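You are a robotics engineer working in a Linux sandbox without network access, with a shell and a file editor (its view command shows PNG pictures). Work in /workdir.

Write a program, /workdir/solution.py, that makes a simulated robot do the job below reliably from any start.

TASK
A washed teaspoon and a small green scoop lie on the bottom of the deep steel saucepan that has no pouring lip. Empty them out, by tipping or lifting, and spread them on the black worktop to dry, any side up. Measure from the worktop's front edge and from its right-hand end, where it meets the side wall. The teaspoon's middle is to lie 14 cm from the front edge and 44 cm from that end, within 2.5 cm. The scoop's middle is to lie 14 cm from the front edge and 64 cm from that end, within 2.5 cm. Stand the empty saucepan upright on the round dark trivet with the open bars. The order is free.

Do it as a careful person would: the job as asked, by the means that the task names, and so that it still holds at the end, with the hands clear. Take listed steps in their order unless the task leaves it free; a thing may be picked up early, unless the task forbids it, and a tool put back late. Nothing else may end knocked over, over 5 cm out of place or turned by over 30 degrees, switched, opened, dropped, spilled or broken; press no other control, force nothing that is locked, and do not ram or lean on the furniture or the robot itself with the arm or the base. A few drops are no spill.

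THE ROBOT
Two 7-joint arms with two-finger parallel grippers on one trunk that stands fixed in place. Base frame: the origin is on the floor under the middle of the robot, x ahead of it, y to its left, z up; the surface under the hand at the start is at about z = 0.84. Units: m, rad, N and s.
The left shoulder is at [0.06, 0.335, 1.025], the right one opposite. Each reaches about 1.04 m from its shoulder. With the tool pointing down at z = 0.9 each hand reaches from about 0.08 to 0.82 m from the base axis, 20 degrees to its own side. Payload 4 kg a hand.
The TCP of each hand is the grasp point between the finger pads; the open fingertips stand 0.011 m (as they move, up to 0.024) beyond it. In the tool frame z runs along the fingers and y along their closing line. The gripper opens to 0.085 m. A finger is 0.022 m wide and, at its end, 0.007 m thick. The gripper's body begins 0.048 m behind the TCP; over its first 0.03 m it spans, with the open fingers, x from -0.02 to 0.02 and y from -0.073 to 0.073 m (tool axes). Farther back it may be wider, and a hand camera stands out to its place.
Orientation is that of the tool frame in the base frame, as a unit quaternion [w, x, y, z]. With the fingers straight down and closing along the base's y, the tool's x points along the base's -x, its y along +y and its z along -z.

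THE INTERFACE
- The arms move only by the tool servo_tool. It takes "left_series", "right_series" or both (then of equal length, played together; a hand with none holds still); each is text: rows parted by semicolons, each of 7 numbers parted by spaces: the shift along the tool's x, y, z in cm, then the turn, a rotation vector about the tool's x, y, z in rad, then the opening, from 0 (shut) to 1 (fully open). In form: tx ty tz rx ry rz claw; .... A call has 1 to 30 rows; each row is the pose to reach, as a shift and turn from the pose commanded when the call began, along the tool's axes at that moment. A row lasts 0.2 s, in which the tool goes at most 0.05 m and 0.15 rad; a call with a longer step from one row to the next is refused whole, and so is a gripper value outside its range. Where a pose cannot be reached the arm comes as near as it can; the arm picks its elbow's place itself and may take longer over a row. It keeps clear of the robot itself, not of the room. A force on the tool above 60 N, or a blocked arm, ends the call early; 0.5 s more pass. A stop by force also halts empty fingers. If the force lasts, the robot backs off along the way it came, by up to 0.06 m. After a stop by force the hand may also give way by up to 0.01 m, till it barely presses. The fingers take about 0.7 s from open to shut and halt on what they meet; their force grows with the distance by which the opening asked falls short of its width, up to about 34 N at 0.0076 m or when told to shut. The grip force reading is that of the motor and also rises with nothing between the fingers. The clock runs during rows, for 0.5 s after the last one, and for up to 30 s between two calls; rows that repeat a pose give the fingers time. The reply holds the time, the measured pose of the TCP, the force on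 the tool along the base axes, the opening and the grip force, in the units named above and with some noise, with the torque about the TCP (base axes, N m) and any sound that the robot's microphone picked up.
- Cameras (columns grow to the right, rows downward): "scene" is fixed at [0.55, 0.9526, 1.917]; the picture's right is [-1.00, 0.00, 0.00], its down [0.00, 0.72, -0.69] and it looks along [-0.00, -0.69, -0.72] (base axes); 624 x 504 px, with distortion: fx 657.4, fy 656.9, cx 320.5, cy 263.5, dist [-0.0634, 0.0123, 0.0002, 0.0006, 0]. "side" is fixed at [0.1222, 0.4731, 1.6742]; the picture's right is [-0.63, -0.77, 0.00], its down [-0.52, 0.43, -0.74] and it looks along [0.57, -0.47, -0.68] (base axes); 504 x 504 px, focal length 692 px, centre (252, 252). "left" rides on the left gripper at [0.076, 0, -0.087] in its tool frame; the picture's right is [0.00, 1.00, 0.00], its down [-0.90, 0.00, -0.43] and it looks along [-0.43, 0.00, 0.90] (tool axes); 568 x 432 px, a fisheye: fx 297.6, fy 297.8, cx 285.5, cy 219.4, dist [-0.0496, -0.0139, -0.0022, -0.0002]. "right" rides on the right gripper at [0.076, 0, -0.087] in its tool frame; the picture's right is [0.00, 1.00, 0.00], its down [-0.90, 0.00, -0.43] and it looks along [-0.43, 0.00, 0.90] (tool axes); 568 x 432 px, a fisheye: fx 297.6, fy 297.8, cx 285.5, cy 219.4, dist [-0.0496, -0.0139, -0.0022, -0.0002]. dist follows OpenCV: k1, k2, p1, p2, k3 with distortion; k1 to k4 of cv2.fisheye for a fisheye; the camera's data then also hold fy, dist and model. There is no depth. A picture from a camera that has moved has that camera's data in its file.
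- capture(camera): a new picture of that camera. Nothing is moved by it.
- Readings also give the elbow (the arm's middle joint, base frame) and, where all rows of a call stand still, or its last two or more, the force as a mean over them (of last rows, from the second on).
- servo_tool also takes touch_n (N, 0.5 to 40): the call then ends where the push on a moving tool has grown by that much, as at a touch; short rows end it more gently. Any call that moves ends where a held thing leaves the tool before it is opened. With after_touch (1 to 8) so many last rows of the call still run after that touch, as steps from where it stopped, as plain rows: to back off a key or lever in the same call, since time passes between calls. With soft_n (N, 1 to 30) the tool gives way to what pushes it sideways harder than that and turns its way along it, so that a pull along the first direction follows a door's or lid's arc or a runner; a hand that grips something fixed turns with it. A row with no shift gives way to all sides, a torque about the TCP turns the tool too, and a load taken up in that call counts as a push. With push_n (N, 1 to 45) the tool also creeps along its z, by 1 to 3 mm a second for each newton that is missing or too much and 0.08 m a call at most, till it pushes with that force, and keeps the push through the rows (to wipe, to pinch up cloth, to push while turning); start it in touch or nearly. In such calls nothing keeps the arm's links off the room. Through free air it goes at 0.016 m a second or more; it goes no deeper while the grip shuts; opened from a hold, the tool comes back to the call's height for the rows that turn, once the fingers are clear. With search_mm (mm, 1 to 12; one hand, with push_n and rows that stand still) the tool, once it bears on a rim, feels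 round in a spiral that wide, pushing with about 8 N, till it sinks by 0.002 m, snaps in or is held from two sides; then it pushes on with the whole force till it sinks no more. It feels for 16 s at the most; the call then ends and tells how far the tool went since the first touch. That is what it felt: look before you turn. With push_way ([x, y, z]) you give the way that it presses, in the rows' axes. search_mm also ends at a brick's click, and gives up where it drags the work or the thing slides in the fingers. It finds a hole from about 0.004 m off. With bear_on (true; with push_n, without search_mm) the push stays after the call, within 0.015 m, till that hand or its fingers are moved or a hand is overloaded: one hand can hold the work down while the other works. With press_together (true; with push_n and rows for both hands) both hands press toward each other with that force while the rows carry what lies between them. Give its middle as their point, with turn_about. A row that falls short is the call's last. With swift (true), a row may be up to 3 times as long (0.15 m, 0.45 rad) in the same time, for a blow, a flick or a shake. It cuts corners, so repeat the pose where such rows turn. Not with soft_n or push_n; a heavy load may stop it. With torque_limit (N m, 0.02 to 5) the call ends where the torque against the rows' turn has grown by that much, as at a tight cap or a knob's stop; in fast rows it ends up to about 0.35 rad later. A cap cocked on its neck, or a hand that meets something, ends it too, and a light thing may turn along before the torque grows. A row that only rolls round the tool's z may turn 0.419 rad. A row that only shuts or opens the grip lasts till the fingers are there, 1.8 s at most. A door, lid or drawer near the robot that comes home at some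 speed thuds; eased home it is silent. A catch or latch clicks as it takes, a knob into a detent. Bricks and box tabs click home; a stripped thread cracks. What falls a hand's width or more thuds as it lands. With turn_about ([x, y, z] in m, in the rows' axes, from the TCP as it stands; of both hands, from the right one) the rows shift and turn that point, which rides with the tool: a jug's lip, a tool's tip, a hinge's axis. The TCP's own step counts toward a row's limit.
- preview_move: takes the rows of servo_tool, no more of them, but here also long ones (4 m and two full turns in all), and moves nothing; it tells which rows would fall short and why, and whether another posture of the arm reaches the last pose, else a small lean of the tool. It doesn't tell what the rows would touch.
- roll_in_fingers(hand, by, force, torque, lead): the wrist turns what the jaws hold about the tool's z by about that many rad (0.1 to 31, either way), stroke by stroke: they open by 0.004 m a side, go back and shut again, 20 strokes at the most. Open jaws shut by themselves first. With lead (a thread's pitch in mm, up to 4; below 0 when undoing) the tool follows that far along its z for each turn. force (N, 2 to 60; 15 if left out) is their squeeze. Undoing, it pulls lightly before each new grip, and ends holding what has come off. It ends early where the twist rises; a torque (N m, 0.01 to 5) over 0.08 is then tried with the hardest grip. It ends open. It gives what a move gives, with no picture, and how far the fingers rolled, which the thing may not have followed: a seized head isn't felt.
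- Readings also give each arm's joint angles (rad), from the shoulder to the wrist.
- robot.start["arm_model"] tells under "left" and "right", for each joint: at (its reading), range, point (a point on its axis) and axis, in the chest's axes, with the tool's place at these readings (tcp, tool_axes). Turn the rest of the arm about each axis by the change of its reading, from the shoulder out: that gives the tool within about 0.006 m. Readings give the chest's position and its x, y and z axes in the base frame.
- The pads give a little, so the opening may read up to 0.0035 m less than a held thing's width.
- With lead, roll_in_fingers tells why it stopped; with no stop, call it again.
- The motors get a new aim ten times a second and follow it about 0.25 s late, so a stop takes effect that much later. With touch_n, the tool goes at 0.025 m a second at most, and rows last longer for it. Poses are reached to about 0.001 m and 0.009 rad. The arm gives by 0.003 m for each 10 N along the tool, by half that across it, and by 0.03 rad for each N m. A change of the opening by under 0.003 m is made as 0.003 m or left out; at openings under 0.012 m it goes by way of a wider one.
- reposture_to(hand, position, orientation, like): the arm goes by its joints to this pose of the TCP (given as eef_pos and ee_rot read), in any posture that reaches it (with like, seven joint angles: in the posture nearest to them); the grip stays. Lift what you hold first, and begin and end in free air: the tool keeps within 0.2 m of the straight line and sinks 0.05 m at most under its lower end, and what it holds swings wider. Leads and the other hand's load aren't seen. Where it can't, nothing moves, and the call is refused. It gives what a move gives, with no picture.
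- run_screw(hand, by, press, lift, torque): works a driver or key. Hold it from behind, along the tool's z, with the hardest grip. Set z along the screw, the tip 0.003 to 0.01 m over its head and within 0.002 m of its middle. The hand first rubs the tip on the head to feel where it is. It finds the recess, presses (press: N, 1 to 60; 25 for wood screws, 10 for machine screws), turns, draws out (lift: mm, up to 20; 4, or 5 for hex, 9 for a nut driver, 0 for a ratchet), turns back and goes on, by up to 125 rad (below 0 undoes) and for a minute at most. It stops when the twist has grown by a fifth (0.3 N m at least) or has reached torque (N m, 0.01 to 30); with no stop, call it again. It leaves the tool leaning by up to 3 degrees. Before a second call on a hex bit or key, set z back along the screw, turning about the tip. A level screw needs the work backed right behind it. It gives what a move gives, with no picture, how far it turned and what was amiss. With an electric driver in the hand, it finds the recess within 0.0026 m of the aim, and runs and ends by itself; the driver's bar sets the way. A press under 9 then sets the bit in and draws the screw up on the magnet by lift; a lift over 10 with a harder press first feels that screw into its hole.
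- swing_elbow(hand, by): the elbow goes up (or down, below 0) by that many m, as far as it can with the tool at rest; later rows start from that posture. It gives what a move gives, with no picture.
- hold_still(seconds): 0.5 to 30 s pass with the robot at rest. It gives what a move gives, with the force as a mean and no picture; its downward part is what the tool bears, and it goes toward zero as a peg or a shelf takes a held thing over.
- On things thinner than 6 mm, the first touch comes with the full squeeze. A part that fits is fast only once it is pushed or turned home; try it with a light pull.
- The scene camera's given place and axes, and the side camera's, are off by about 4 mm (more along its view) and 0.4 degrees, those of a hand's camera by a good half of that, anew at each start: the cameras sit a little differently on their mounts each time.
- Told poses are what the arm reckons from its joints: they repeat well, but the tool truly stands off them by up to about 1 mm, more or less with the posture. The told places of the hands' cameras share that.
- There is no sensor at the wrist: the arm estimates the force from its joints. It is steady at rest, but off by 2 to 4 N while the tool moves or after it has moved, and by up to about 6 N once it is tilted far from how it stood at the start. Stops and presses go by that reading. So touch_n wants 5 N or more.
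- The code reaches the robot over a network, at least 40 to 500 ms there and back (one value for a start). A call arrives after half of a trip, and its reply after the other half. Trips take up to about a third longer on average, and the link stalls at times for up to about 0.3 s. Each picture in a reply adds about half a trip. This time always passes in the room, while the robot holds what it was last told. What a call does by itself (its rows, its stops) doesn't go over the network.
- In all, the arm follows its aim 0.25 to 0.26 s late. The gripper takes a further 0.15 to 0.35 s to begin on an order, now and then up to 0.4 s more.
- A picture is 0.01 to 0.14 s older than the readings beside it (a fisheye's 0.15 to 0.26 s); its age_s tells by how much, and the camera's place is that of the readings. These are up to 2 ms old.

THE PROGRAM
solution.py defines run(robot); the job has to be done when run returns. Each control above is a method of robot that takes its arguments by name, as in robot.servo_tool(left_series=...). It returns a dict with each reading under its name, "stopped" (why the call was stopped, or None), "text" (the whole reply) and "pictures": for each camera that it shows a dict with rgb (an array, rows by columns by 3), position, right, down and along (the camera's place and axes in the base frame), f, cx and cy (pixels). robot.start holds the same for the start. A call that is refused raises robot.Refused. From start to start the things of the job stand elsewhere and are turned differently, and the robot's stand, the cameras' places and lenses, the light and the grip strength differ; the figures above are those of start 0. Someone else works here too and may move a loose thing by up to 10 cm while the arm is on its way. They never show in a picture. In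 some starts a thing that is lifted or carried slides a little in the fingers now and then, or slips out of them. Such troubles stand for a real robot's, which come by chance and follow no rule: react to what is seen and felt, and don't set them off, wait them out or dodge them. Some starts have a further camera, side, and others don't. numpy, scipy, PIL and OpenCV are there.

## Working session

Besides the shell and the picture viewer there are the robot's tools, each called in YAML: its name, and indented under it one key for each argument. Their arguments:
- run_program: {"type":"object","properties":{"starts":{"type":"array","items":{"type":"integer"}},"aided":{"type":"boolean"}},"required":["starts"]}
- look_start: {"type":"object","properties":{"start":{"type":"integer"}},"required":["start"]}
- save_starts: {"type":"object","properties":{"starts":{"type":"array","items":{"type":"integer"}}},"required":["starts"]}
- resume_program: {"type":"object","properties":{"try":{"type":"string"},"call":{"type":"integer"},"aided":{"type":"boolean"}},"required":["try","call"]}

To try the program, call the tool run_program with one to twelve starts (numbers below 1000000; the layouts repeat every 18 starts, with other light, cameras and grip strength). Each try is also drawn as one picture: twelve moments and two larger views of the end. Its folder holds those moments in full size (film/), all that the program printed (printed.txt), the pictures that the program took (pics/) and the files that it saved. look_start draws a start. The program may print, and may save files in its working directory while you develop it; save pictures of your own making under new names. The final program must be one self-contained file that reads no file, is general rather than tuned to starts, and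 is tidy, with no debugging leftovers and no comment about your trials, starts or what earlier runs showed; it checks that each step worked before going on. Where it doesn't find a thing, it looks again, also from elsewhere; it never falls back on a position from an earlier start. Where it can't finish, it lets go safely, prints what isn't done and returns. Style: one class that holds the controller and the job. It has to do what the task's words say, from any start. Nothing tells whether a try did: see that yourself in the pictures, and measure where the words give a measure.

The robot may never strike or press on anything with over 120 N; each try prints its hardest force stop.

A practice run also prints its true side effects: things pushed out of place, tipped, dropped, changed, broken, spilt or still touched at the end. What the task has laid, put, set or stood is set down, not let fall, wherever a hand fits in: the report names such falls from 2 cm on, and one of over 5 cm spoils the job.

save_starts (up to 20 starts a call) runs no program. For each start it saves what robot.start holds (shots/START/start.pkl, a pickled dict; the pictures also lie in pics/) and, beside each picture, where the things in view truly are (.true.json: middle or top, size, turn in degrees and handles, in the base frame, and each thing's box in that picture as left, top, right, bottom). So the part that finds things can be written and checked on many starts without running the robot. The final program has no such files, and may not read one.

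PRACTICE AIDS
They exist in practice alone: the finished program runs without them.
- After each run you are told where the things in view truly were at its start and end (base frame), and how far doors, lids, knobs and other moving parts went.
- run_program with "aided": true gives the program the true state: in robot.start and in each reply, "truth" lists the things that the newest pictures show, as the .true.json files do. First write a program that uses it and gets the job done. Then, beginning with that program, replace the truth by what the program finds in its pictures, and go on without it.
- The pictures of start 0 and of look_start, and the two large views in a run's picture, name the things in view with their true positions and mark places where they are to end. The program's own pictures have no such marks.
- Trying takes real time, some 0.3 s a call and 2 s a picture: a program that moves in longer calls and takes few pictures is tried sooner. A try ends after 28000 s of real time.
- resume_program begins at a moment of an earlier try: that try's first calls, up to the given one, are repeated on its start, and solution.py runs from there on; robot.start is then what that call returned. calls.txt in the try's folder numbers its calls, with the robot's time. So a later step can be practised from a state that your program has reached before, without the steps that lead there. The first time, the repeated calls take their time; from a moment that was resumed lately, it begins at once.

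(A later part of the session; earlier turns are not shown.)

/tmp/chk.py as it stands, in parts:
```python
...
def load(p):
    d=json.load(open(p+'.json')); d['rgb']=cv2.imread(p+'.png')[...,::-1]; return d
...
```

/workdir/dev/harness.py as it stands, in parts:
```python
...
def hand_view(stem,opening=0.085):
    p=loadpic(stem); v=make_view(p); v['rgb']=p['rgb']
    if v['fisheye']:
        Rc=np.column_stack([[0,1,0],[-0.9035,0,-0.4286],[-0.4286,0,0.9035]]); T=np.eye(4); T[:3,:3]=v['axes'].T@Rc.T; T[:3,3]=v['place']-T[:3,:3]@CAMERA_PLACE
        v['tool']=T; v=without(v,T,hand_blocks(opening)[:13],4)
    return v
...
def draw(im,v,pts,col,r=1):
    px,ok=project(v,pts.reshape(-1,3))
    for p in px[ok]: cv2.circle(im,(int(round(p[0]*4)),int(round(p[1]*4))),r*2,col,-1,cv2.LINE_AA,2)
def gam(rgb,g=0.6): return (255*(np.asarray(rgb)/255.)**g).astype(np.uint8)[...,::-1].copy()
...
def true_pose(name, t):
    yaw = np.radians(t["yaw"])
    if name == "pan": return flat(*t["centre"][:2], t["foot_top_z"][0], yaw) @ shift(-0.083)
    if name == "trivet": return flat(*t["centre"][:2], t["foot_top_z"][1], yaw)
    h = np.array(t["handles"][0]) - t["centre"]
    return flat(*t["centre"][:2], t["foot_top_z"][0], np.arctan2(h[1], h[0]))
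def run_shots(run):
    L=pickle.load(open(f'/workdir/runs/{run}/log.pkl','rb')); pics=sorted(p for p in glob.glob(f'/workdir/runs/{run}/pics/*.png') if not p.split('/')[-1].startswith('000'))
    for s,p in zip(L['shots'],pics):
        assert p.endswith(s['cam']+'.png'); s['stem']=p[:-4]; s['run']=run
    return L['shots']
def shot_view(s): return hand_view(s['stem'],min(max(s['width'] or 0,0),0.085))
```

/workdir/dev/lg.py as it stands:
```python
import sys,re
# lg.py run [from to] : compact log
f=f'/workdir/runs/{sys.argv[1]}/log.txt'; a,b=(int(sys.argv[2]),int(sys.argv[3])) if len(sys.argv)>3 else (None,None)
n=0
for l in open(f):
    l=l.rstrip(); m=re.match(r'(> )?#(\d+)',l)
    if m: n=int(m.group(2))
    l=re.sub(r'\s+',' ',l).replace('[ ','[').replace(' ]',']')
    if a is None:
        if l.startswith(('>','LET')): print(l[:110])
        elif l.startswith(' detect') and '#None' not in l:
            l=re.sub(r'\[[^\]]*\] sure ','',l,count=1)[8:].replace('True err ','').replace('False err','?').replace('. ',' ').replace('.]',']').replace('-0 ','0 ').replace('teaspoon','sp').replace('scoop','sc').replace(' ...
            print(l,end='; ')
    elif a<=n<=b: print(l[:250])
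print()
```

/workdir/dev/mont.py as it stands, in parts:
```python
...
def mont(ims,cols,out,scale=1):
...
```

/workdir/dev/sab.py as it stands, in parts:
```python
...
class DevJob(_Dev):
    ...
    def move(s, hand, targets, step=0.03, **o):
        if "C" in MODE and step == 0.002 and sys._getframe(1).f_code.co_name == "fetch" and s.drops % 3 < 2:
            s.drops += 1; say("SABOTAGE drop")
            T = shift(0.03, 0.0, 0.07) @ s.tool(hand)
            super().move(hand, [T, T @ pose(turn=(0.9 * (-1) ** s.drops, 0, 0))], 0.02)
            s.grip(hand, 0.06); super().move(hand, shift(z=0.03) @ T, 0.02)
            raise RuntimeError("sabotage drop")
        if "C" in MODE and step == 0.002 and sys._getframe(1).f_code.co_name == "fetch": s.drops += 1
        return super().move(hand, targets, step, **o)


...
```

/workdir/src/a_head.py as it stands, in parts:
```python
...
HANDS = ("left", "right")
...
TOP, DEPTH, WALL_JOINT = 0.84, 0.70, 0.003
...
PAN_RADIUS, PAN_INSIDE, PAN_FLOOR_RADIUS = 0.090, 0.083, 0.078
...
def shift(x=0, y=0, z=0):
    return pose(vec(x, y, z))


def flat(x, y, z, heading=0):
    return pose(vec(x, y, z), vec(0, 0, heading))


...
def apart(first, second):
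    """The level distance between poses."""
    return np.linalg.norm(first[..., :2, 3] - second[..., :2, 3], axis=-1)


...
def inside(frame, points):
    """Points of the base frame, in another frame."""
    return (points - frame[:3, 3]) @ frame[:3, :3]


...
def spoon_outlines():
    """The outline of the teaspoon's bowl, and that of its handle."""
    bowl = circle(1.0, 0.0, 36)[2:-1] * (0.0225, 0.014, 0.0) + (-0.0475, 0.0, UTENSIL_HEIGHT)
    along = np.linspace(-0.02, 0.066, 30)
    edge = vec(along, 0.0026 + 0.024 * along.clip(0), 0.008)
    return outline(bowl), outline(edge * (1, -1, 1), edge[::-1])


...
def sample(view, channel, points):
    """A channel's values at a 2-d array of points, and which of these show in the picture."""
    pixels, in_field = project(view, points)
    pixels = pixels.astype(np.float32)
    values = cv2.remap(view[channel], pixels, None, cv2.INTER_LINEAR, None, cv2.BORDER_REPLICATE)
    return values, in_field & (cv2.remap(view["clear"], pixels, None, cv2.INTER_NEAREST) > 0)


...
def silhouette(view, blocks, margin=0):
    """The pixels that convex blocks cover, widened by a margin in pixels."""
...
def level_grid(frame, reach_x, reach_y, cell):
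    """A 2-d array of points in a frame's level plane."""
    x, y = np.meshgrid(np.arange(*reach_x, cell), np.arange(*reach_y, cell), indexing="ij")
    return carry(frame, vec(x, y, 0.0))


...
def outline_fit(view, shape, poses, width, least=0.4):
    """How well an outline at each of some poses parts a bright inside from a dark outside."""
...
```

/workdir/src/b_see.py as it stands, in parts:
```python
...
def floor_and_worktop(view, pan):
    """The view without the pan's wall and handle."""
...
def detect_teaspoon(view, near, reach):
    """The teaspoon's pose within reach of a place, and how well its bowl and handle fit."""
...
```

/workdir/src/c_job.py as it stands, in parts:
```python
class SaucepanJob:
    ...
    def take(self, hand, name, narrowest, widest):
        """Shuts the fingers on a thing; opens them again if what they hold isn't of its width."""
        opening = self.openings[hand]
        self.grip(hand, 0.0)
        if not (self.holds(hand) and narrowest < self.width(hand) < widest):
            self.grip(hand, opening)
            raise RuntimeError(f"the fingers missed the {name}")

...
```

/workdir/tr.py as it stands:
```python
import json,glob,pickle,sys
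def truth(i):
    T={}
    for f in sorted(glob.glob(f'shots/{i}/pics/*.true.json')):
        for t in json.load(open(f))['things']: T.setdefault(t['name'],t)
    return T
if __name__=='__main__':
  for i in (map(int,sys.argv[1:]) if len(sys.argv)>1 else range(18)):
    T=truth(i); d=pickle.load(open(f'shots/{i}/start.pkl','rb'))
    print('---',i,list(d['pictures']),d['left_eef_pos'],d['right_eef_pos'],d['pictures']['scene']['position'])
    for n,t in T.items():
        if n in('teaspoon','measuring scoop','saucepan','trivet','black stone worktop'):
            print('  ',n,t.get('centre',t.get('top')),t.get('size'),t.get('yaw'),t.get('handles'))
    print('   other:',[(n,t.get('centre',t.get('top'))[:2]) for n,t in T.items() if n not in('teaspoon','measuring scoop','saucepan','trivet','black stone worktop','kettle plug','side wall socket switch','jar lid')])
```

```bash
cd /workdir && grep -E "^>|^LET" runs/035_start14/log.txt | sed -E 's/ +/ /g' | cut -c1-100 | sed 's/LET GO/LG/; s/the fingers missed the/miss/; s/sabotage drop//' | tr '\n' ';' | cut -c1-7000
```

```text
> #8 fetch teaspoon/l tilt13 ln-12 o25 w7 gap13;> DROP teaspoon r0.054 -> r0.038 z[0.003 0.021] tilt7 mis0;LG ;> #25 fetch teaspoon/l tilt22 ln11 o49 w7 gap11;> DROP teaspoon r0.031 -> r0.027 z[-0.01 0.03] tilt155 mis1;LG ;> #42 fetch teaspoon/l tilt19 ln6 o37 w7 gap10;LG miss teaspoon;> #56 fetch teaspoon/l tilt13 ln6 o25 w7 gap10;> DROP teaspoon r0.112 -> r0.153 z[-0.003 0.019] tilt176 mis2;LG ;> #77 fetch teaspoon/r tilt17 ln-12 o25 w7 gap16;> DROP teaspoon r0.096 -> r0.112 z[-0.003 0.019] tilt176 mis1;LG ;> #96 fetch teaspoon/r tilt24 ln-24 o18 w8 gap12;> DROP teaspoon r0.114 -> r0.118 z[0. 0.014] tilt0 mis1;LG ;> #115 fetch teaspoon/r tilt19 ln-18 o25 w7 gap12;> DROP teaspoon r0.030 -> r0.019 z[0.005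 0.019] tilt0 mis1;LG ;> #132 fetch teaspoon/l tilt13 ln6 o25 w7 gap10;> DROP teaspoon r0.033 -> r0.008 z[-0.011 0.031] tilt150 mis1;LG ;> #149 fetch teaspoon/l tilt17 ln-12 o37 w7 gap13;LG miss teaspoon;> #163 fetch teaspoon/l tilt13 ln-6 o25 w7 gap13;LG miss teaspoon;> #177 fetch teaspoon/l tilt17 ln-12 o37 w7 gap16;LG miss teaspoon;> #191 fetch teaspoon/l tilt17 ln-12 o25 w7 gap19;> DROP teaspoon r0.046 -> r0.037 z[0.002 0.024] tilt176 mis4;LG ;> #208 fetch teaspoon/l tilt17 ln12 o37 w7 gap10;LG miss teaspoon;> #222 fetch teaspoon/l tilt17 ln12 o49 w7 gap11;LG miss teaspoon;> #236 fetch teaspoon/l tilt22 ln11 o49 w7 gap11;LG miss teaspoon;> #250 fetch teaspoon/l tilt17 ln12 o37 w7 gap12;LG miss teaspoon;> #264 fetch teaspoon/l tilt17 ln12 o49 w7 gap14;LG miss teaspoon;> #278 fetch teaspoon/l tilt17 ln12 o37 w7 gap11;LG miss teaspoon;> #292 fetch teaspoon/l tilt17 ln12 o25 w7 gap14;> #310 fetch scoop/l tilt27 ln-23 o30 w12 gap7;> DROP scoop r0.079 -> r0.070 z[-0.005 0.035] tilt84 mis7;LG ;LG the scoop was not found;> #363 turn/l at-150 tilt0 by-133 to[0.696 0.077];> #380 fetch scoop/l tilt31 ln-30 o22 w12 gap5;LG miss scoop;> #394 fetch scoop/l tilt31 ln-30 o22 w12 gap4;LG miss scoop;> #408 fetch scoop/l tilt27 ln-23 o30 w12 gap7;LG miss scoop;> #422 fetch scoop/l tilt25 ln-24 o42 w12 gap7;LG miss scoop;> #436 fetch scoop/l tilt25 ln17 o58 w28 gap6;> DROP scoop r0.068 -> r0.143 z[0. 0.018] tilt0 mis6;LG ;> #459 fetch scoop/l tilt22 ln18 o46 w28 gap12;> DROP scoop r0.041 -> r0.034 z[-0.005 0.035] tilt84 mis1;LG ;> #475 fetch scoop/l tilt12 ln-12 o46 w28 gap11;> DROP scoop r0.088 -> r0.059 z[-0.005 0.035] tilt84 mis1;LG ;> #492 fetch scoop/l tilt27 ln23 o30 w12 gap9;LG miss scoop;> #506 fetch scoop/l tilt25 ln24 o42 w12 gap7;LG miss scoop;> #520 fetch scoop/l tilt24 ln24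 o54 w12 gap7;LG miss scoop;> #534 fetch scoop/l tilt31 ln30 o22 w12 gap5;> DROP scoop r0.065 -> r0.166 z[0. 0.018] tilt0 mis4;LG ;> #557 fetch scoop/l tilt12 ln0 o46 w28 gap17;> DROP scoop r0.118 -> r0.320 z[-0.84 -0.822] tilt0 mis1;LG ;LG the scoop was not found;LG the scoop was not found;LG the scoop was not found;LG the scoop was not found;LG the scoop was not found;LG the scoop was not found;LG the scoop was not found;LG the scoop was not found;LG the scoop was not found;LG the scoop was not found;LG the scoop was not found;LG the scoop was not found;
```

```bash
cd /workdir && show(){ python3 dev/lg.py 035_start14 $1 $2 | grep -E "snap|detect teasp|detect scoop|servo|LET" | sed -E 's/ q\[[^]]*\]//; s/ M\[[^]]*\]//; s/pan\[[^]]*\]y[-0-9]*t[0-9]*//; s/trivet\[[^]]*\]y[-0-9]*t[0-9]*//; s/eye\[[^]]*\]//' | cut -c1-170; }; show 203 236; echo ....; show 146 163
```

```text
LET GO sabotage drop
#207 t488.1 servo l p[0.699 0.128 1.036] F[0.2 -4.4 0.8] w0.0852 g0.1
#208 snap left look/find  pan[0.823 0.1 0.889]y-1.0t0 trivet[0.95 -0.211 0.849]y-48.0t0 teaspoon[0.734 0.067 0.853]y171.0t176 scoop[0.782 0.139 0.854]y-39.0t0
 detect teaspoon #208 [0.738 0.069 0.845] sure True err [3. 2. 3. -3.]
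 detect scoop #208 [0.785 0.142 0.845] sure True err [-0. -4. 0. -1.]
#210 t495.0 servo l p[0.745 0.078 0.987] F[0.6 -1.6 2.2] w0.0372 g0.0
#211 snap left fetch/fetch  pan[0.823 0.1 0.889]y-1.0t0 trivet[0.95 -0.211 0.849]y-48.0t0 teaspoon[0.734 0.067 0.853]y171.0t176 scoop[0.782 0.139 0.854]y-39.0t0
 detect teaspoon #211 [0.741 0.068 0.845] sure True err [7. 2. 3. -0.]
#212 t502.6 servo l 8 p[0.745 0.078 0.881] F[2. -1.1 3.9] w0.0372 g0.1
#213 t505.0 servo l 6 p[0.745 0.079 0.874] F[1.1 -1.3 5.3] w0.0372 g0.1
#214 t506.1 servo l p[0.745 0.079 0.875] F[0.9 -4.5 3.1] w0.0372 g0.1
#215 t507.2 servo l p[0.745 0.079 0.875] F[1.4 -2.7 3.9] w0.0372 g0.5
#216 t508.8 servo l p[0.745 0.078 0.874] F[-1.3 -1.1 2.8] w0.0 g28.3
#217 t510.4 servo l p[0.745 0.078 0.874] F[2.7 -3.6 5.3] w0.0367 g0.0
LET GO the fingers missed the teaspoon
#219 t517.3 servo l 20 p[0.745 0.078 0.99] F[0.2 0.4 -0.6] w0.0367 g0.0
#221 t522.8 servo l p[0.699 0.078 1.036] F[0.3 -0.5 1.2] w0.0852 g0.0
#222 snap left look/find  pan[0.823 0.1 0.889]y-1.0t0 trivet[0.95 -0.211 0.849]y-48.0t0 teaspoon[0.734 0.067 0.853]y172.0t176 scoop[0.782 0.139 0.854]y-39.0t0
 detect teaspoon #222 [0.737 0.069 0.845] sure True err [2. 3. 3. -3.]
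 detect scoop #222 [0.784 0.144 0.845] sure True err [2. -5. 0. -1.]
#224 t531.8 servo l p[0.745 0.086 0.986] F[0.1 -2.1 0.8] w0.0491 g0.0
#225 snap left fetch/fetch  pan[0.823 0.1 0.889]y-1.0t0 trivet[0.95 -0.211 0.849]y-48.0t0 teaspoon[0.734 0.067 0.853]y172.0t176 scoop[0.782 0.139 0.854]y-39.0t0
 detect teaspoon #225 [0.74 0.07 0.845] sure True err [6. 3. 3. -3.]
#226 t539.1 servo l 8 p[0.745 0.085 0.881] F[0.1 -1.1 2.] w0.0491 g0.0
#227 t541.5 servo l 6 p[0.745 0.085 0.874] F[-0.6 -1.6 5.2] w0.0491 g0.3
#228 t542.6 servo l p[0.744 0.086 0.875] F[-1.3 -2.7 0.9] w0.0491 g0.1
#229 t543.6 servo l p[0.744 0.085 0.874] F[0.6 -1. 2.1] w0.0491 g0.0
#230 t545.4 servo l p[0.745 0.085 0.873] F[1.4 -1.2 0.8] w0.0 g31.2
#231 t547.4 servo l p[0.745 0.085 0.875] F[0.2 -1.7 3.6] w0.0488 g0.0
LET GO the fingers missed the teaspoon
#233 t554.3 servo l 20 p[0.745 0.085 0.989] F[1.4 -2.6 -1.1] w0.0488 g0.1
#235 t557.8 servo l p[0.698 0.13 1.036] F[0.2 -2.6 1.8] w0.0848 g0.0
#236 snap left look/find  pan[0.823 0.099 0.889]y-1.0t0 trivet[0.95 -0.211 0.849]y-48.0t0 teaspoon[0.733 0.064 0.853]y170.0t176 scoop[0.782 0.138 0.854]y-39.0t0
 detect teaspoon #236 [0.741 0.066 0.845] sure True err [7. 3. 3. -0.]
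 detect scoop #236 [0.785 0.141 0.845] sure True err [-0. -4. 0. -1.]
....
#148 t353.7 servo l p[0.699 0.128 1.036] F[0.4 -0.6 1.6] w0.0852 g0.1
#149 snap left look/find  pan[0.823 0.1 0.889]y-1.0t0 trivet[0.95 -0.211 0.849]y-48.0t0 teaspoon[0.747 0.109 0.85]y145.0t150 scoop[0.775 0.137 0.854]y-79.0t0
 detect teaspoon #149 [0.753 0.109 0.845] sure True err [4. 4. 16. 2.]
 detect scoop #149 [0.778 0.139 0.845] sure True err [1. -3. 0. 3.]
#151 t360.5 servo l p[0.758 0.107 0.987] F[-0.2 -1.1 0.3] w0.0376 g0.1
#152 snap left fetch/fetch  pan[0.823 0.1 0.889]y-1.0t0 trivet[0.95 -0.211 0.849]y-48.0t0 teaspoon[0.747 0.109 0.85]y145.0t150 scoop[0.775 0.137 0.854]y-79.0t0
 detect teaspoon #152 [0.741 0.111 0.845] sure False err [-6. -1. 16. -1.]
#153 t367.7 servo l 8 p[0.757 0.108 0.881] F[0.8 -3.1 2.8] w0.0376 g0.0
#154 t369.6 servo l 6 p[0.757 0.108 0.88] F[-1.2 -2. 3.] w0.0376 g0.0 stopped in row 6 (left hand): the force on the tool changed by as much
#155 t370.6 servo l p[0.757 0.108 0.884] F[-0.3 -0.2 0.6] w0.0376 g0.0
#156 t371.7 servo l p[0.758 0.107 0.879] F[-1.3 -1.6 3.2] w0.0376 g0.0
#157 t373.5 servo l p[0.758 0.107 0.879] F[-1.6 -1. 2.4] w0.0 g32.2
#158 t375.1 servo l p[0.758 0.107 0.879] F[-1.6 -0.8 1.8] w0.0367 g0.0
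LET GO the fingers missed the teaspoon
#160 t381.7 servo l 20 p[0.758 0.107 0.99] F[1.8 -0.6 1.1] w0.0367 g0.0
#162 t387.8 servo l p[0.699 0.079 1.036] F[-1.8 -1.9 0.8] w0.0852 g0.1
#163 snap left look/find  pan[0.823 0.1 0.889]y-1.0t0 trivet[0.95 -0.211 0.849]y-48.0t0 teaspoon[0.747 0.108 0.85]y143.0t150 scoop[0.778 0.135 0.854]y-33.0t0
 detect teaspoon #163 [0.747 0.11 0.845] sure True err [-1. 1. 16. -3.]
 detect scoop #163 [0.78 0.139 0.845] sure True err [0. -5. 0. -1.]
```

```bash
cd /workdir && python3 - <<'E'
import re
for run in ('035_start14','035_start15'):
    L=open(f'runs/{run}/log.txt').read().split('\n')
    for i,l in enumerate(L):
        if l.startswith('LET GO the fingers missed'):
            f=[x for x in L[:i] if ' fetch ' in x and x.startswith('>')][-1]
            sh=L[i-2]; d=[x for x in L[:i] if x.startswith('   detect '+l.split()[-1])][-2:]
            nm=l.split()[-1]; sn=[x for x in L[:i] if 'snap' in x and nm+'[' in x][-1]
            print(run[-2:],f[2:].replace('fetch ',''),'|',re.search(r'p\[[^\]]*\]',sh).group(0).split()[-1],re.search(r'w[-0-9.]+ g[0-9.]+',sh).group(0),'|',re.sub(r'\s+',' ',d[0].split('err')[-1]),re.search(nm+r'\[[^\]]*\]y[-0-9.]+t(\d+)',sn).group(1))
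E
grep -E "^> DROP|not found" runs/035_start15/log.txt | cut -c1-100
```

```text
14 #42 teaspoon/l tilt19 ln6 o37 w7 gap10 | 0.875] w0.0 g30.3 |  [ 7. 2. 15. 0.] 155
14 #149 teaspoon/l tilt17 ln-12 o37 w7 gap13 | 0.879] w0.0 g32.2 |  [ 4. 4. 16. 2.] 150
14 #163 teaspoon/l tilt13 ln-6 o25 w7 gap13 | 0.874] w0.0 g30.0 |  [-1. 1. 16. -3.] 150
14 #177 teaspoon/l tilt17 ln-12 o37 w7 gap16 | 0.874] w0.0 g29.5 |  [2. 2. 3. 2.] 176
14 #208 teaspoon/l tilt17 ln12 o37 w7 gap10 | 0.874] w0.0 g28.3 |  [ 3. 2. 3. -3.] 176
14 #222 teaspoon/l tilt17 ln12 o49 w7 gap11 | 0.873] w0.0 g31.2 |  [ 2. 3. 3. -3.] 176
14 #236 teaspoon/l tilt22 ln11 o49 w7 gap11 | 0.873] w0.0 g31.3 |  [ 7. 3. 3. -0.] 176
14 #250 teaspoon/l tilt17 ln12 o37 w7 gap12 | 0.873] w0.0 g32.3 |  [ 2. 3. 3. -0.] 176
14 #264 teaspoon/l tilt17 ln12 o49 w7 gap14 | 0.872] w0.0 g31.7 |  [ 7. 3. 3. -0.] 176
14 #278 teaspoon/l tilt17 ln12 o37 w7 gap11 | 0.874] w0.0 g30.6 |  [ 5. 3. 3. -0.] 176
14 #380 scoop/l tilt31 ln-30 o22 w12 gap5 | 0.875] w0.002 g33.2 |  [ 1. -1. 10. 6.] 84
14 #394 scoop/l tilt31 ln-30 o22 w12 gap4 | 0.874] w0.002 g33.8 |  [ 1. -2. 8. 8.] 116
14 #408 scoop/l tilt27 ln-23 o30 w12 gap7 | 0.876] w0.0 g32.2 |  [ 1. 3. 0. -2.] 180
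14 #422 scoop/l tilt25 ln-24 o42 w12 gap7 | 0.876] w0.0 g30.4 |  [ 2. 1. 0. -1.] 180
14 #492 scoop/l tilt27 ln23 o30 w12 gap9 | 0.876] w0.002 g33.8 |  [ 2. 7. 10. -8.] 84
14 #506 scoop/l tilt25 ln24 o42 w12 gap7 | 0.875] w0.002 g34.1 |  [ 2. 6. 10. -9.] 84
14 #520 scoop/l tilt24 ln24 o54 w12 gap7 | 0.875] w0.0 g31.2 |  [ 4. 6. 16. -10.] 56
15 #111 teaspoon/r tilt24 ln0 o25 w7 gap355 | 0.863] w0.0 g30.8 |  [ -23. 486. 4. -165.] 71
15 #151 teaspoon/r tilt6 ln0 o25 w7 gap344 | 0.864] w0.0 g29.5 |  [ -16. 502. 4. -162.] 71
15 #177 teaspoon/l tilt0 ln0 o25 w7 gap336 | 0.864] w0.0 g30.1 |  [268. 532. 4. 39.] 71
15 #198 teaspoon/l tilt12 ln0 o25 w7 gap380 | 0.862] w0.0 g30.4 |  [253. 555. 4. 18.] 71
15 #220 teaspoon/r tilt13 ln-6 o25 w7 gap313 | 0.865] w0.0 g27.2 |  [ 89. 504. 4. -144.] 71
15 #235 teaspoon/r tilt19 ln6 o23 w5 gap326 | 0.864] w0.0 g30.4 |  None 71
15 #262 teaspoon/r tilt0 ln0 o37 w7 gap98 | 0.883] w0.0 g30.4 |  [-144. -84. 22. -162.] 71
15 #286 teaspoon/r tilt12 ln0 o25 w7 gap159 | 0.884] w0.0 g30.5 |  None 71
15 #301 teaspoon/r tilt6 ln0 o25 w7 gap148 | 0.884] w0.0 g30.2 |  None 71
15 #320 teaspoon/r tilt6 ln0 o25 w7 gap115 | 0.883] w0.0 g31.0 |  None 71
15 #335 teaspoon/r tilt6 ln0 o37 w7 gap149 | 0.884] w0.0 g29.9 |  None 71
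15 #354 teaspoon/r tilt6 ln6 o25 w7 gap98 | 0.883] w0.0 g30.4 |  None 71
> DROP teaspoon r0.054 -> r0.016 z[0.002 0.023] tilt13 mis0
> DROP teaspoon r0.031 -> r0.018 z[-0.01  0.03] tilt155 mis1
> DROP teaspoon r0.112 -> r0.100 z[-0.004  0.135] tilt71 mis2
```

```bash
cd /workdir && cat dev/mont.py | head -30; cat > dev/fh.py <<'E'
exec(open('/workdir/dev/harness.py').read())
S=run_shots('035_start15'); L=open('/workdir/runs/035_start15/log.txt').read()
import re
ims=[]
for s in S:
    m=re.search(rf"detect teaspoon #{s['n']} (\[[^\]]*\]) sure (\w+) err (.*)",L)
    if s['n']>75 and s['n']<290 and s['why'].startswith('look/find'):
        print(s['n'], m and (m.group(1),m.group(2),m.group(3)))
E
python3 dev/fh.py | sed -E 's/ +/ /g' | head -70
```

```text
import cv2,sys,numpy as np
def mont(ims,cols,out,scale=1):
    ims=[cv2.resize(i,None,fx=scale,fy=scale,interpolation=cv2.INTER_CUBIC if scale>1 else cv2.INTER_AREA) if scale!=1 else i for i in ims]
    h=max(i.shape[0] for i in ims);w=max(i.shape[1] for i in ims)
    rows=(len(ims)+cols-1)//cols
    W=np.zeros((rows*(h+2),cols*(w+2),3),np.uint8)+128
    for k,i in enumerate(ims):
        if i.ndim==2:i=np.dstack([i]*3)
        W[k//cols*(h+2):k//cols*(h+2)+i.shape[0],k%cols*(w+2):k%cols*(w+2)+i.shape[1]]=i
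    cv2.imwrite(out,W)
if __name__=='__main__':
    mont([cv2.imread(f) for f in sys.argv[4:]],int(sys.argv[1]),sys.argv[3],float(sys.argv[2]))
def loadpic(stem):
    import json
    d=json.load(open(stem+'.json')); d['rgb']=cv2.imread(stem+'.png')[...,::-1].copy(); return dTraceback (most recent call last):
  File "/workdir/dev/fh.py", line 2, in <module>
    S=run_shots('035_start15'); L=open('/workdir/runs/035_start15/log.txt').read()
  File "<string>", line 46, in run_shots
AssertionError
```

```bash
cd /workdir && ls runs/035_start15/pics | wc -l; ls runs/035_start15/pics | head -30 | tr '\n' ' '; grep -c snap runs/035_start15/log.txt; cat runs/035_start15/printed.txt | sort | uniq -c; du -sh runs; df -h /workdir | tail -1; nproc
```

```text
164
000_left.json 000_left.png 000_right.json 000_right.png 000_scene.json 000_scene.png 000_side.json 000_side.png 005_right.json 005_right.png 007_right.json 007_right.png 010_right.json 010_right.png 013_right.json 013_right.png 015_right.json 015_right.png 021_right.json 021_right.png 029_left.json 029_left.png 042_left.json 042_left.png 047_left.json 047_left.png 050_left.json 050_left.png 055_left.json 055_left.png 75
      1 Not in place: the teaspoon, the scoop, the pan.
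      3 Trouble: sabotage drop.
     12 Trouble: the fingers missed the teaspoon.
      1 Trouble: the left hand fell short (stopped in row 4 (left hand): the held thing left the tool; the commanded pose is now the measured one).
1.1G	runs
/dev/vda        252G  2.6G   79G   4% /
2
```

```bash
cd /workdir && cat >> dev/harness.py <<'E'
def run_shots(run):
    import re
    L=pickle.load(open(f'/workdir/runs/{run}/log.pkl','rb')); pics=sorted((p for p in glob.glob(f'/workdir/runs/{run}/pics/*.png') if not p.split('/')[-1].startswith('000')),key=lambda p:int(p.split('/')[-1].split('_')[0]))
    log=open(f'/workdir/runs/{run}/log.txt').read(); k=0; out=[]
    for s in L['shots']:
        eye=np.array(re.search(rf"#{s['n']} snap .*? eye\[([^\]]*)\]",log).group(1).split(),float)
        while k<len(pics) and np.abs(np.array(json.load(open(pics[k][:-4]+'.json'))['position'])-eye).max()>0.0012: k+=1
        if k==len(pics): break
        s['stem']=pics[k][:-4]; s['run']=run; k+=1; out.append(s)
    return out
E
python3 dev/fh.py | sed -E 's/ +/ /g' | head -70
```

```text
91 None
93 None
95 None
97 ('[ 0.355 -0.236 0.84 ]', 'True', '[-396. 149. 4. 18.]')
99 ('[ 0.215 -0.19 0.84 ]', 'False', '[-418. 295. 4. -171.]')
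101 ('[ 0.343 -0.235 0.84 ]', 'True', '[-401. 159. 4. 27.]')
103 ('[ 0.245 -0.065 0.84 ]', 'True', '[-292. 323. 4. -162.]')
105 ('[0.194 0.002 0.84 ]', 'True', '[-255. 399. 4. 39.]')
107 ('[0.187 0.075 0.84 ]', 'True', '[-193. 438. 4. 33.]')
109 ('[0.22 0.249 0.84 ]', 'True', '[ -23. 486. 4. -165.]')
111 ('[0.182 0.236 0.84 ]', 'True', '[-51. 515. 4. 36.]')
125 None
129 ('[0.291 0.438 0.84 ]', 'True', '[178. 508. 4. 12.]')
132 ('[0.209 0.262 0.84 ]', 'True', '[ -16. 502. 4. -162.]')
134 ('[0.195 0.214 0.84 ]', 'True', '[ -65. 493. 4. -165.]')
136 None
140 None
144 None
147 None
151 None
166 None
168 ('[0.262 0.339 0.84 ]', 'True', '[ 77. 489. 4. -177.]')
170 ('[0.314 0.492 0.84 ]', 'True', '[ 237. 511. 4. -168.]')
173 ('[0.33 0.466 0.84 ]', 'False', '[ 220. 485. 4. -159.]')
175 ('[0.309 0.53 0.84 ]', 'True', '[268. 532. 4. 39.]')
177 ('[0.34 0.54 0.84]', 'True', '[ 291. 509. 4. -144.]')
190 None
192 ('[0.177 0.493 0.84 ]', 'False', '[176. 634. 4. -69.]')
194 ('[0.282 0.527 0.84 ]', 'True', '[253. 555. 4. 18.]')
196 ('[0.308 0.502 0.84 ]', 'True', '[ 243. 521. 4. -147.]')
198 None
211 None
213 ('[0.222 0.322 0.84 ]', 'True', '[ 43. 517. 4. -168.]')
216 ('[0.306 0.489 0.84 ]', 'True', '[ 230. 517. 4. -168.]')
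218 ('[0.254 0.357 0.84 ]', 'True', '[ 89. 504. 4. -144.]')
220 ('[0.234 0.311 0.84 ]', 'True', '[ 39. 501. 4. -153.]')
233 None
235 ('[0.19 0.281 0.84 ]', 'True', '[ -8. 527. 4. 36.]')
248 None
250 ('[0.263 0.378 0.84 ]', 'True', '[ 112. 505. 4. -177.]')
252 ('[0.339 0.59 0.84 ]', 'True', '[336. 532. 4. 12.]')
254 ('[0.226 0.432 0.84 ]', 'False', '[144. 563. 4. 33.]')
256 ('[0.283 0.507 0.84 ]', 'True', '[236. 545. 4. 18.]')
258 None
260 ('[ 0.676 -0.114 0.858]', 'True', '[-144. -84. 22. -162.]')
262 ('[ 0.635 -0.115 0.858]', 'True', '[-163. -47. 22. -174.]')
276 None
286 ('[ 0.681 -0.12 0.858]', 'True', '[-147. -91. 22. -162.]')
```

```bash
cd /workdir && cat > dev/fh.py <<'E'
exec(open('/workdir/dev/harness.py').read())
S={s['n']:s for s in run_shots('035_start15')}; L=open('/workdir/runs/035_start15/log.txt').read()
import re
ims=[]
for n in (91,93,97,109,194,260):
    s=S[n]; v=shot_view(s); im=gam(v['rgb'])
    m=re.search(rf"detect teaspoon #{s['n']} \[([^\]]*)\]",L)
    if m:
        p=np.array(m.group(1).split(),float); draw(im,v,p[None],(0,0,255),6); print(n,inside(s['worktop'],p))
    ims.append(im)
mont(ims,3,'/workdir/dev/o.png',0.8)
E
python3 dev/fh.py
```

```text
97 [0.0084 0.2617 0.    ]
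109 [-0.1281  0.7463  0.    ]
194 [-0.0669  1.0245  0.    ]
260 [0.329  0.3847 0.018 ]
```

View /workdir/dev/o.png

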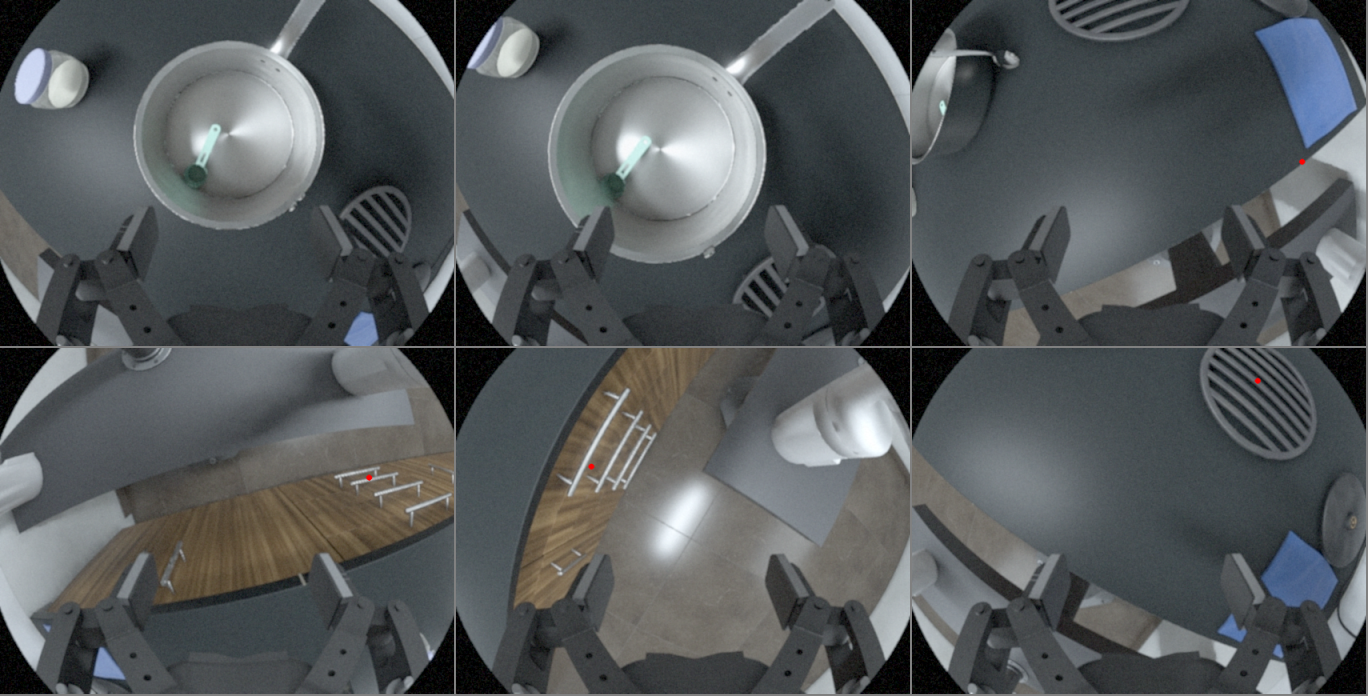

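```bash
cd /workdir && ls -d runs/*/log.pkl | wc -l && cat > dev/fh2.py <<'E'
import os; os.environ['OMP_NUM_THREADS']='1'
exec(open('/workdir/dev/harness.py').read()); cv2.setNumThreads(1)
from multiprocessing import Pool
def job(s):
    try:
        v=shot_view(s); W=s['worktop']; P=s['places']
        if 'pan' not in P or W is None: return None
        pan=true_pose('pan',s['truth']['saucepan']) if 'saucepan' in s['truth'] else P['pan']
        v=floor_and_worktop(v,pan)
        ground=level_grid(W,(0.005,DEPTH),(0.01,1.8),0.0345)
        v={**v,'clear':v['clear']&silhouette(v,[ground])}
        a=v['axes'][2]; ax=v['axes'].T@np.array([0,-0.17,1]); spot=v['place']+ax*(TOP-v['place'][2])/ax[2]
        f,sc=detect_teaspoon(v,flat(*spot[:2],TOP),0.16)
        t=s['truth'].get('teaspoon'); true=t is not None and apart(f,true_pose('teaspoon',t))<0.02
        b,h=spoon_outlines()
        fits=[outline_fit(v,b,f[None],0.004)[0],outline_fit(v,h,f[None],0.003)[0]]
        return dict(stem=s['stem'],f=f,sc=sc,true=true,fits=fits,inpan=apart(f,pan)<PAN_INSIDE,w=inside(W,f[:3,3]),tr=apart(f,P['trivet']) if 'trivet' in P else 9,tilt=t and t['tilt'],width=s['width'],dp=apart(f,pan))
    except Exception as e: return None
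if __name__=='__main__':
    S=[]
    for p in sorted(glob.glob('/workdir/runs/*/log.pkl')):
        r=p.split('/')[-2]
        try: S+=[s for s in run_shots(r) if s['why'].startswith('look/find') and s['cam'] in HANDS]
        except Exception as e: pass
    print(len(S),flush=True)
    keep=[s for s in S if s['run'].startswith('035')]; rest=[s for s in S if not s['run'].startswith('035')]
    rng=np.random.default_rng(0); rest=[rest[i] for i in rng.permutation(len(rest))[:450]]
    with Pool(2) as p: R=[r for r in p.map(job,keep+rest,8) if r]
    pickle.dump(R,open('/workdir/dev/fh2.pkl','wb')); print(len(R))
E
time timeout 570 python3 dev/fh2.py
```

```text
25
618
real	9m30.016s
user	0m0.573s
sys	0m0.138s
```

```bash
cd /workdir && pkill -f fh2.py; time python3 dev/fh2.py > dev/fh2.out 2>&1; cat dev/fh2.out
```

```text
Still running in the background as job /tmp/bash_jobs.1000/af7fb5516beb (pid 7598).
```

```bash
cd /workdir && cat dev/fh2.out; python3 - <<'E'
import pickle,numpy as np
np.set_printoptions(precision=2,suppress=True,linewidth=200)
R=pickle.load(open('dev/fh2.pkl','rb'))
for nm,sel in (('true out',lambda r:r['true'] and not r['inpan']),('true in',lambda r:r['true'] and r['inpan']),('false out',lambda r:not r['true'] and not r['inpan']),('false in',lambda r:not r['true'] and r['inpan'])):
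    X=[r for r in R if sel(r) and r['sc']>0.35]; print(nm,len(X),'of',sum(map(sel,R)),'sure',sum(r['sc']>0.45 for r in X))
    if X:
        for k,a in (('sc',[r['sc'] for r in X]),('bowl',[r['fits'][0] for r in X]),('handle',[r['fits'][1] for r in X])): print('   ',k,np.percentile(a,[0,2,10,50,90,98,100]))
for r in sorted([r for r in R if not r['true'] and r['sc']>0.43],key=lambda r:-r['sc'])[:25]: print(r['stem'][14:],round(float(r['sc']),2),np.array(r['fits']),r['w'][:2],'in' if r['inpan'] else '',round(float(r['tr']),2))
E
```

```text
618
618
true out 165 of 175 sure 133
    sc [0.38 0.39 0.43 0.57 0.81 0.83 0.86]
    bowl [-0.11  0.02  0.15  0.47  0.99  1.    1.  ]
    handle [-0.66 -0.59 -0.44  0.57  0.97  1.    1.  ]
true in 49 of 49 sure 48
    sc [0.44 0.47 0.6  0.66 0.76 0.78 0.79]
    bowl [-0.96 -0.96 -0.89 -0.66 -0.32 -0.19 -0.18]
    handle [-0.79 -0.71 -0.59 -0.25  0.5   0.63  0.65]
false out 245 of 344 sure 164
    sc [0.35 0.36 0.38 0.5  0.59 0.61 0.64]
    bowl [-0.84 -0.6  -0.38  0.11  0.57  0.83  0.91]
    handle [-0.77 -0.58 -0.31  0.03  0.36  0.59  0.83]
false in 6 of 50 sure 0
    sc [0.35 0.35 0.35 0.36 0.4  0.4  0.4 ]
    bowl [-0.52 -0.49 -0.35 -0.14  0.05  0.11  0.12]
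    handle [-0.29 -0.28 -0.24  0.12  0.18  0.19  0.19]
012_start10/pics/007_right 0.64 [0.5  0.28] [0.62 0.3 ]  0.01
018_start10/pics/093_right 0.62 [ 0.51 -0.06] [0.63 0.34]  0.04
012_start1/pics/273_right 0.62 [0.45 0.21] [0.62 0.14]  0.18
018_start10/pics/068_right 0.62 [0.43 0.05] [0.63 0.3 ]  0.02
035_start15/pics/203_right 0.61 [0.08 0.16] [-0.09  0.84]  0.62
035_start14/pics/696_right 0.61 [0.2  0.16] [0.31 0.02]  0.39
035_start14/pics/1005_right 0.61 [0.47 0.13] [0.31 0.02]  0.39
035_start14/pics/768_right 0.61 [0.05 0.32] [0.22 0.02]  0.45
018_start10/pics/007_right 0.61 [ 0.45 -0.07] [0.63 0.3 ]  0.01
012_start1/pics/134_right 0.61 [0.4  0.49] [0.63 0.15]  0.17
035_start14/pics/800_right 0.6 [0.36 0.08] [0.31 0.02]  0.39
012_start16/pics/041_right 0.6 [ 0.84 -0.03] [0.34 0.92]  0.68
035_start14/pics/998_left 0.6 [0.82 0.04] [0.34 0.89]  0.59
035_start14/pics/872_right 0.6 [0.34 0.18] [0.31 0.02]  0.39
012_start1/pics/259_right 0.6 [-0.28  0.21] [0.6  0.19]  0.13
035_start14/pics/974_right 0.6 [ 0.55 -0.1 ] [0.31 0.02]  0.39
035_start14/pics/906_right 0.6 [ 0.32 -0.19] [0.22 0.02]  0.45
035_start14/pics/836_right 0.6 [ 0.44 -0.06] [0.22 0.02]  0.45
035_start14/pics/761_left 0.6 [0.83 0.03] [0.34 0.89]  0.59
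035_start15/pics/206_right 0.6 [0.44 0.11] [-0.04  0.99]  0.72
035_start14/pics/940_right 0.6 [0.46 0.02] [0.31 0.02]  0.39
035_start14/pics/689_left 0.6 [0.84 0.01] [0.34 0.89]  0.59
035_start14/pics/662_right 0.59 [ 0.55 -0.03] [0.31 0.02]  0.39
035_start14/pics/732_right 0.59 [0.27 0.16] [0.31 0.02]  0.39
035_start14/pics/404_right 0.59 [ 0.05 -0.24] [0.22 0.02]  0.45
```

```bash
cd /workdir && cat > dev/fh3.py <<'E'
exec(open('/workdir/dev/harness.py').read())
R=pickle.load(open('/workdir/dev/fh2.pkl','rb'))
def crop(r):
    v=hand_view(r['stem'],0.085); g=level_grid(r['f']@shift(z=0.01),(-0.11,0.11),(-0.05,0.05),0.001); c,seen=sample(v,'colour',g)
    im=gam((c-10).clip(0,255),0.5).transpose(1,0,2).copy(); cv2.putText(im,f"{r['sc']:.2f}",(2,12),0,0.4,(0,255,0) if r['true'] else (0,0,255),1); return im
T_=sorted([r for r in R if r['true'] and not r['inpan']],key=lambda r:r['sc'])
F=[];seen=set()
for r in sorted([r for r in R if not r['true'] and r['sc']>0.43],key=lambda r:-r['sc']):
    k=(r['stem'].split('/')[3].split('_')[1],round(r['w'][0]/0.1),round(r['w'][1]/0.1))
    if k not in seen: seen.add(k); F.append(r)
print(len(F),len(T_))
mont([crop(r) for r in T_[:60:4]+T_[60::40]+F[:30]],6,'/workdir/dev/o.png',1)
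E
python3 dev/fh3.py
```

```text
66 175
```

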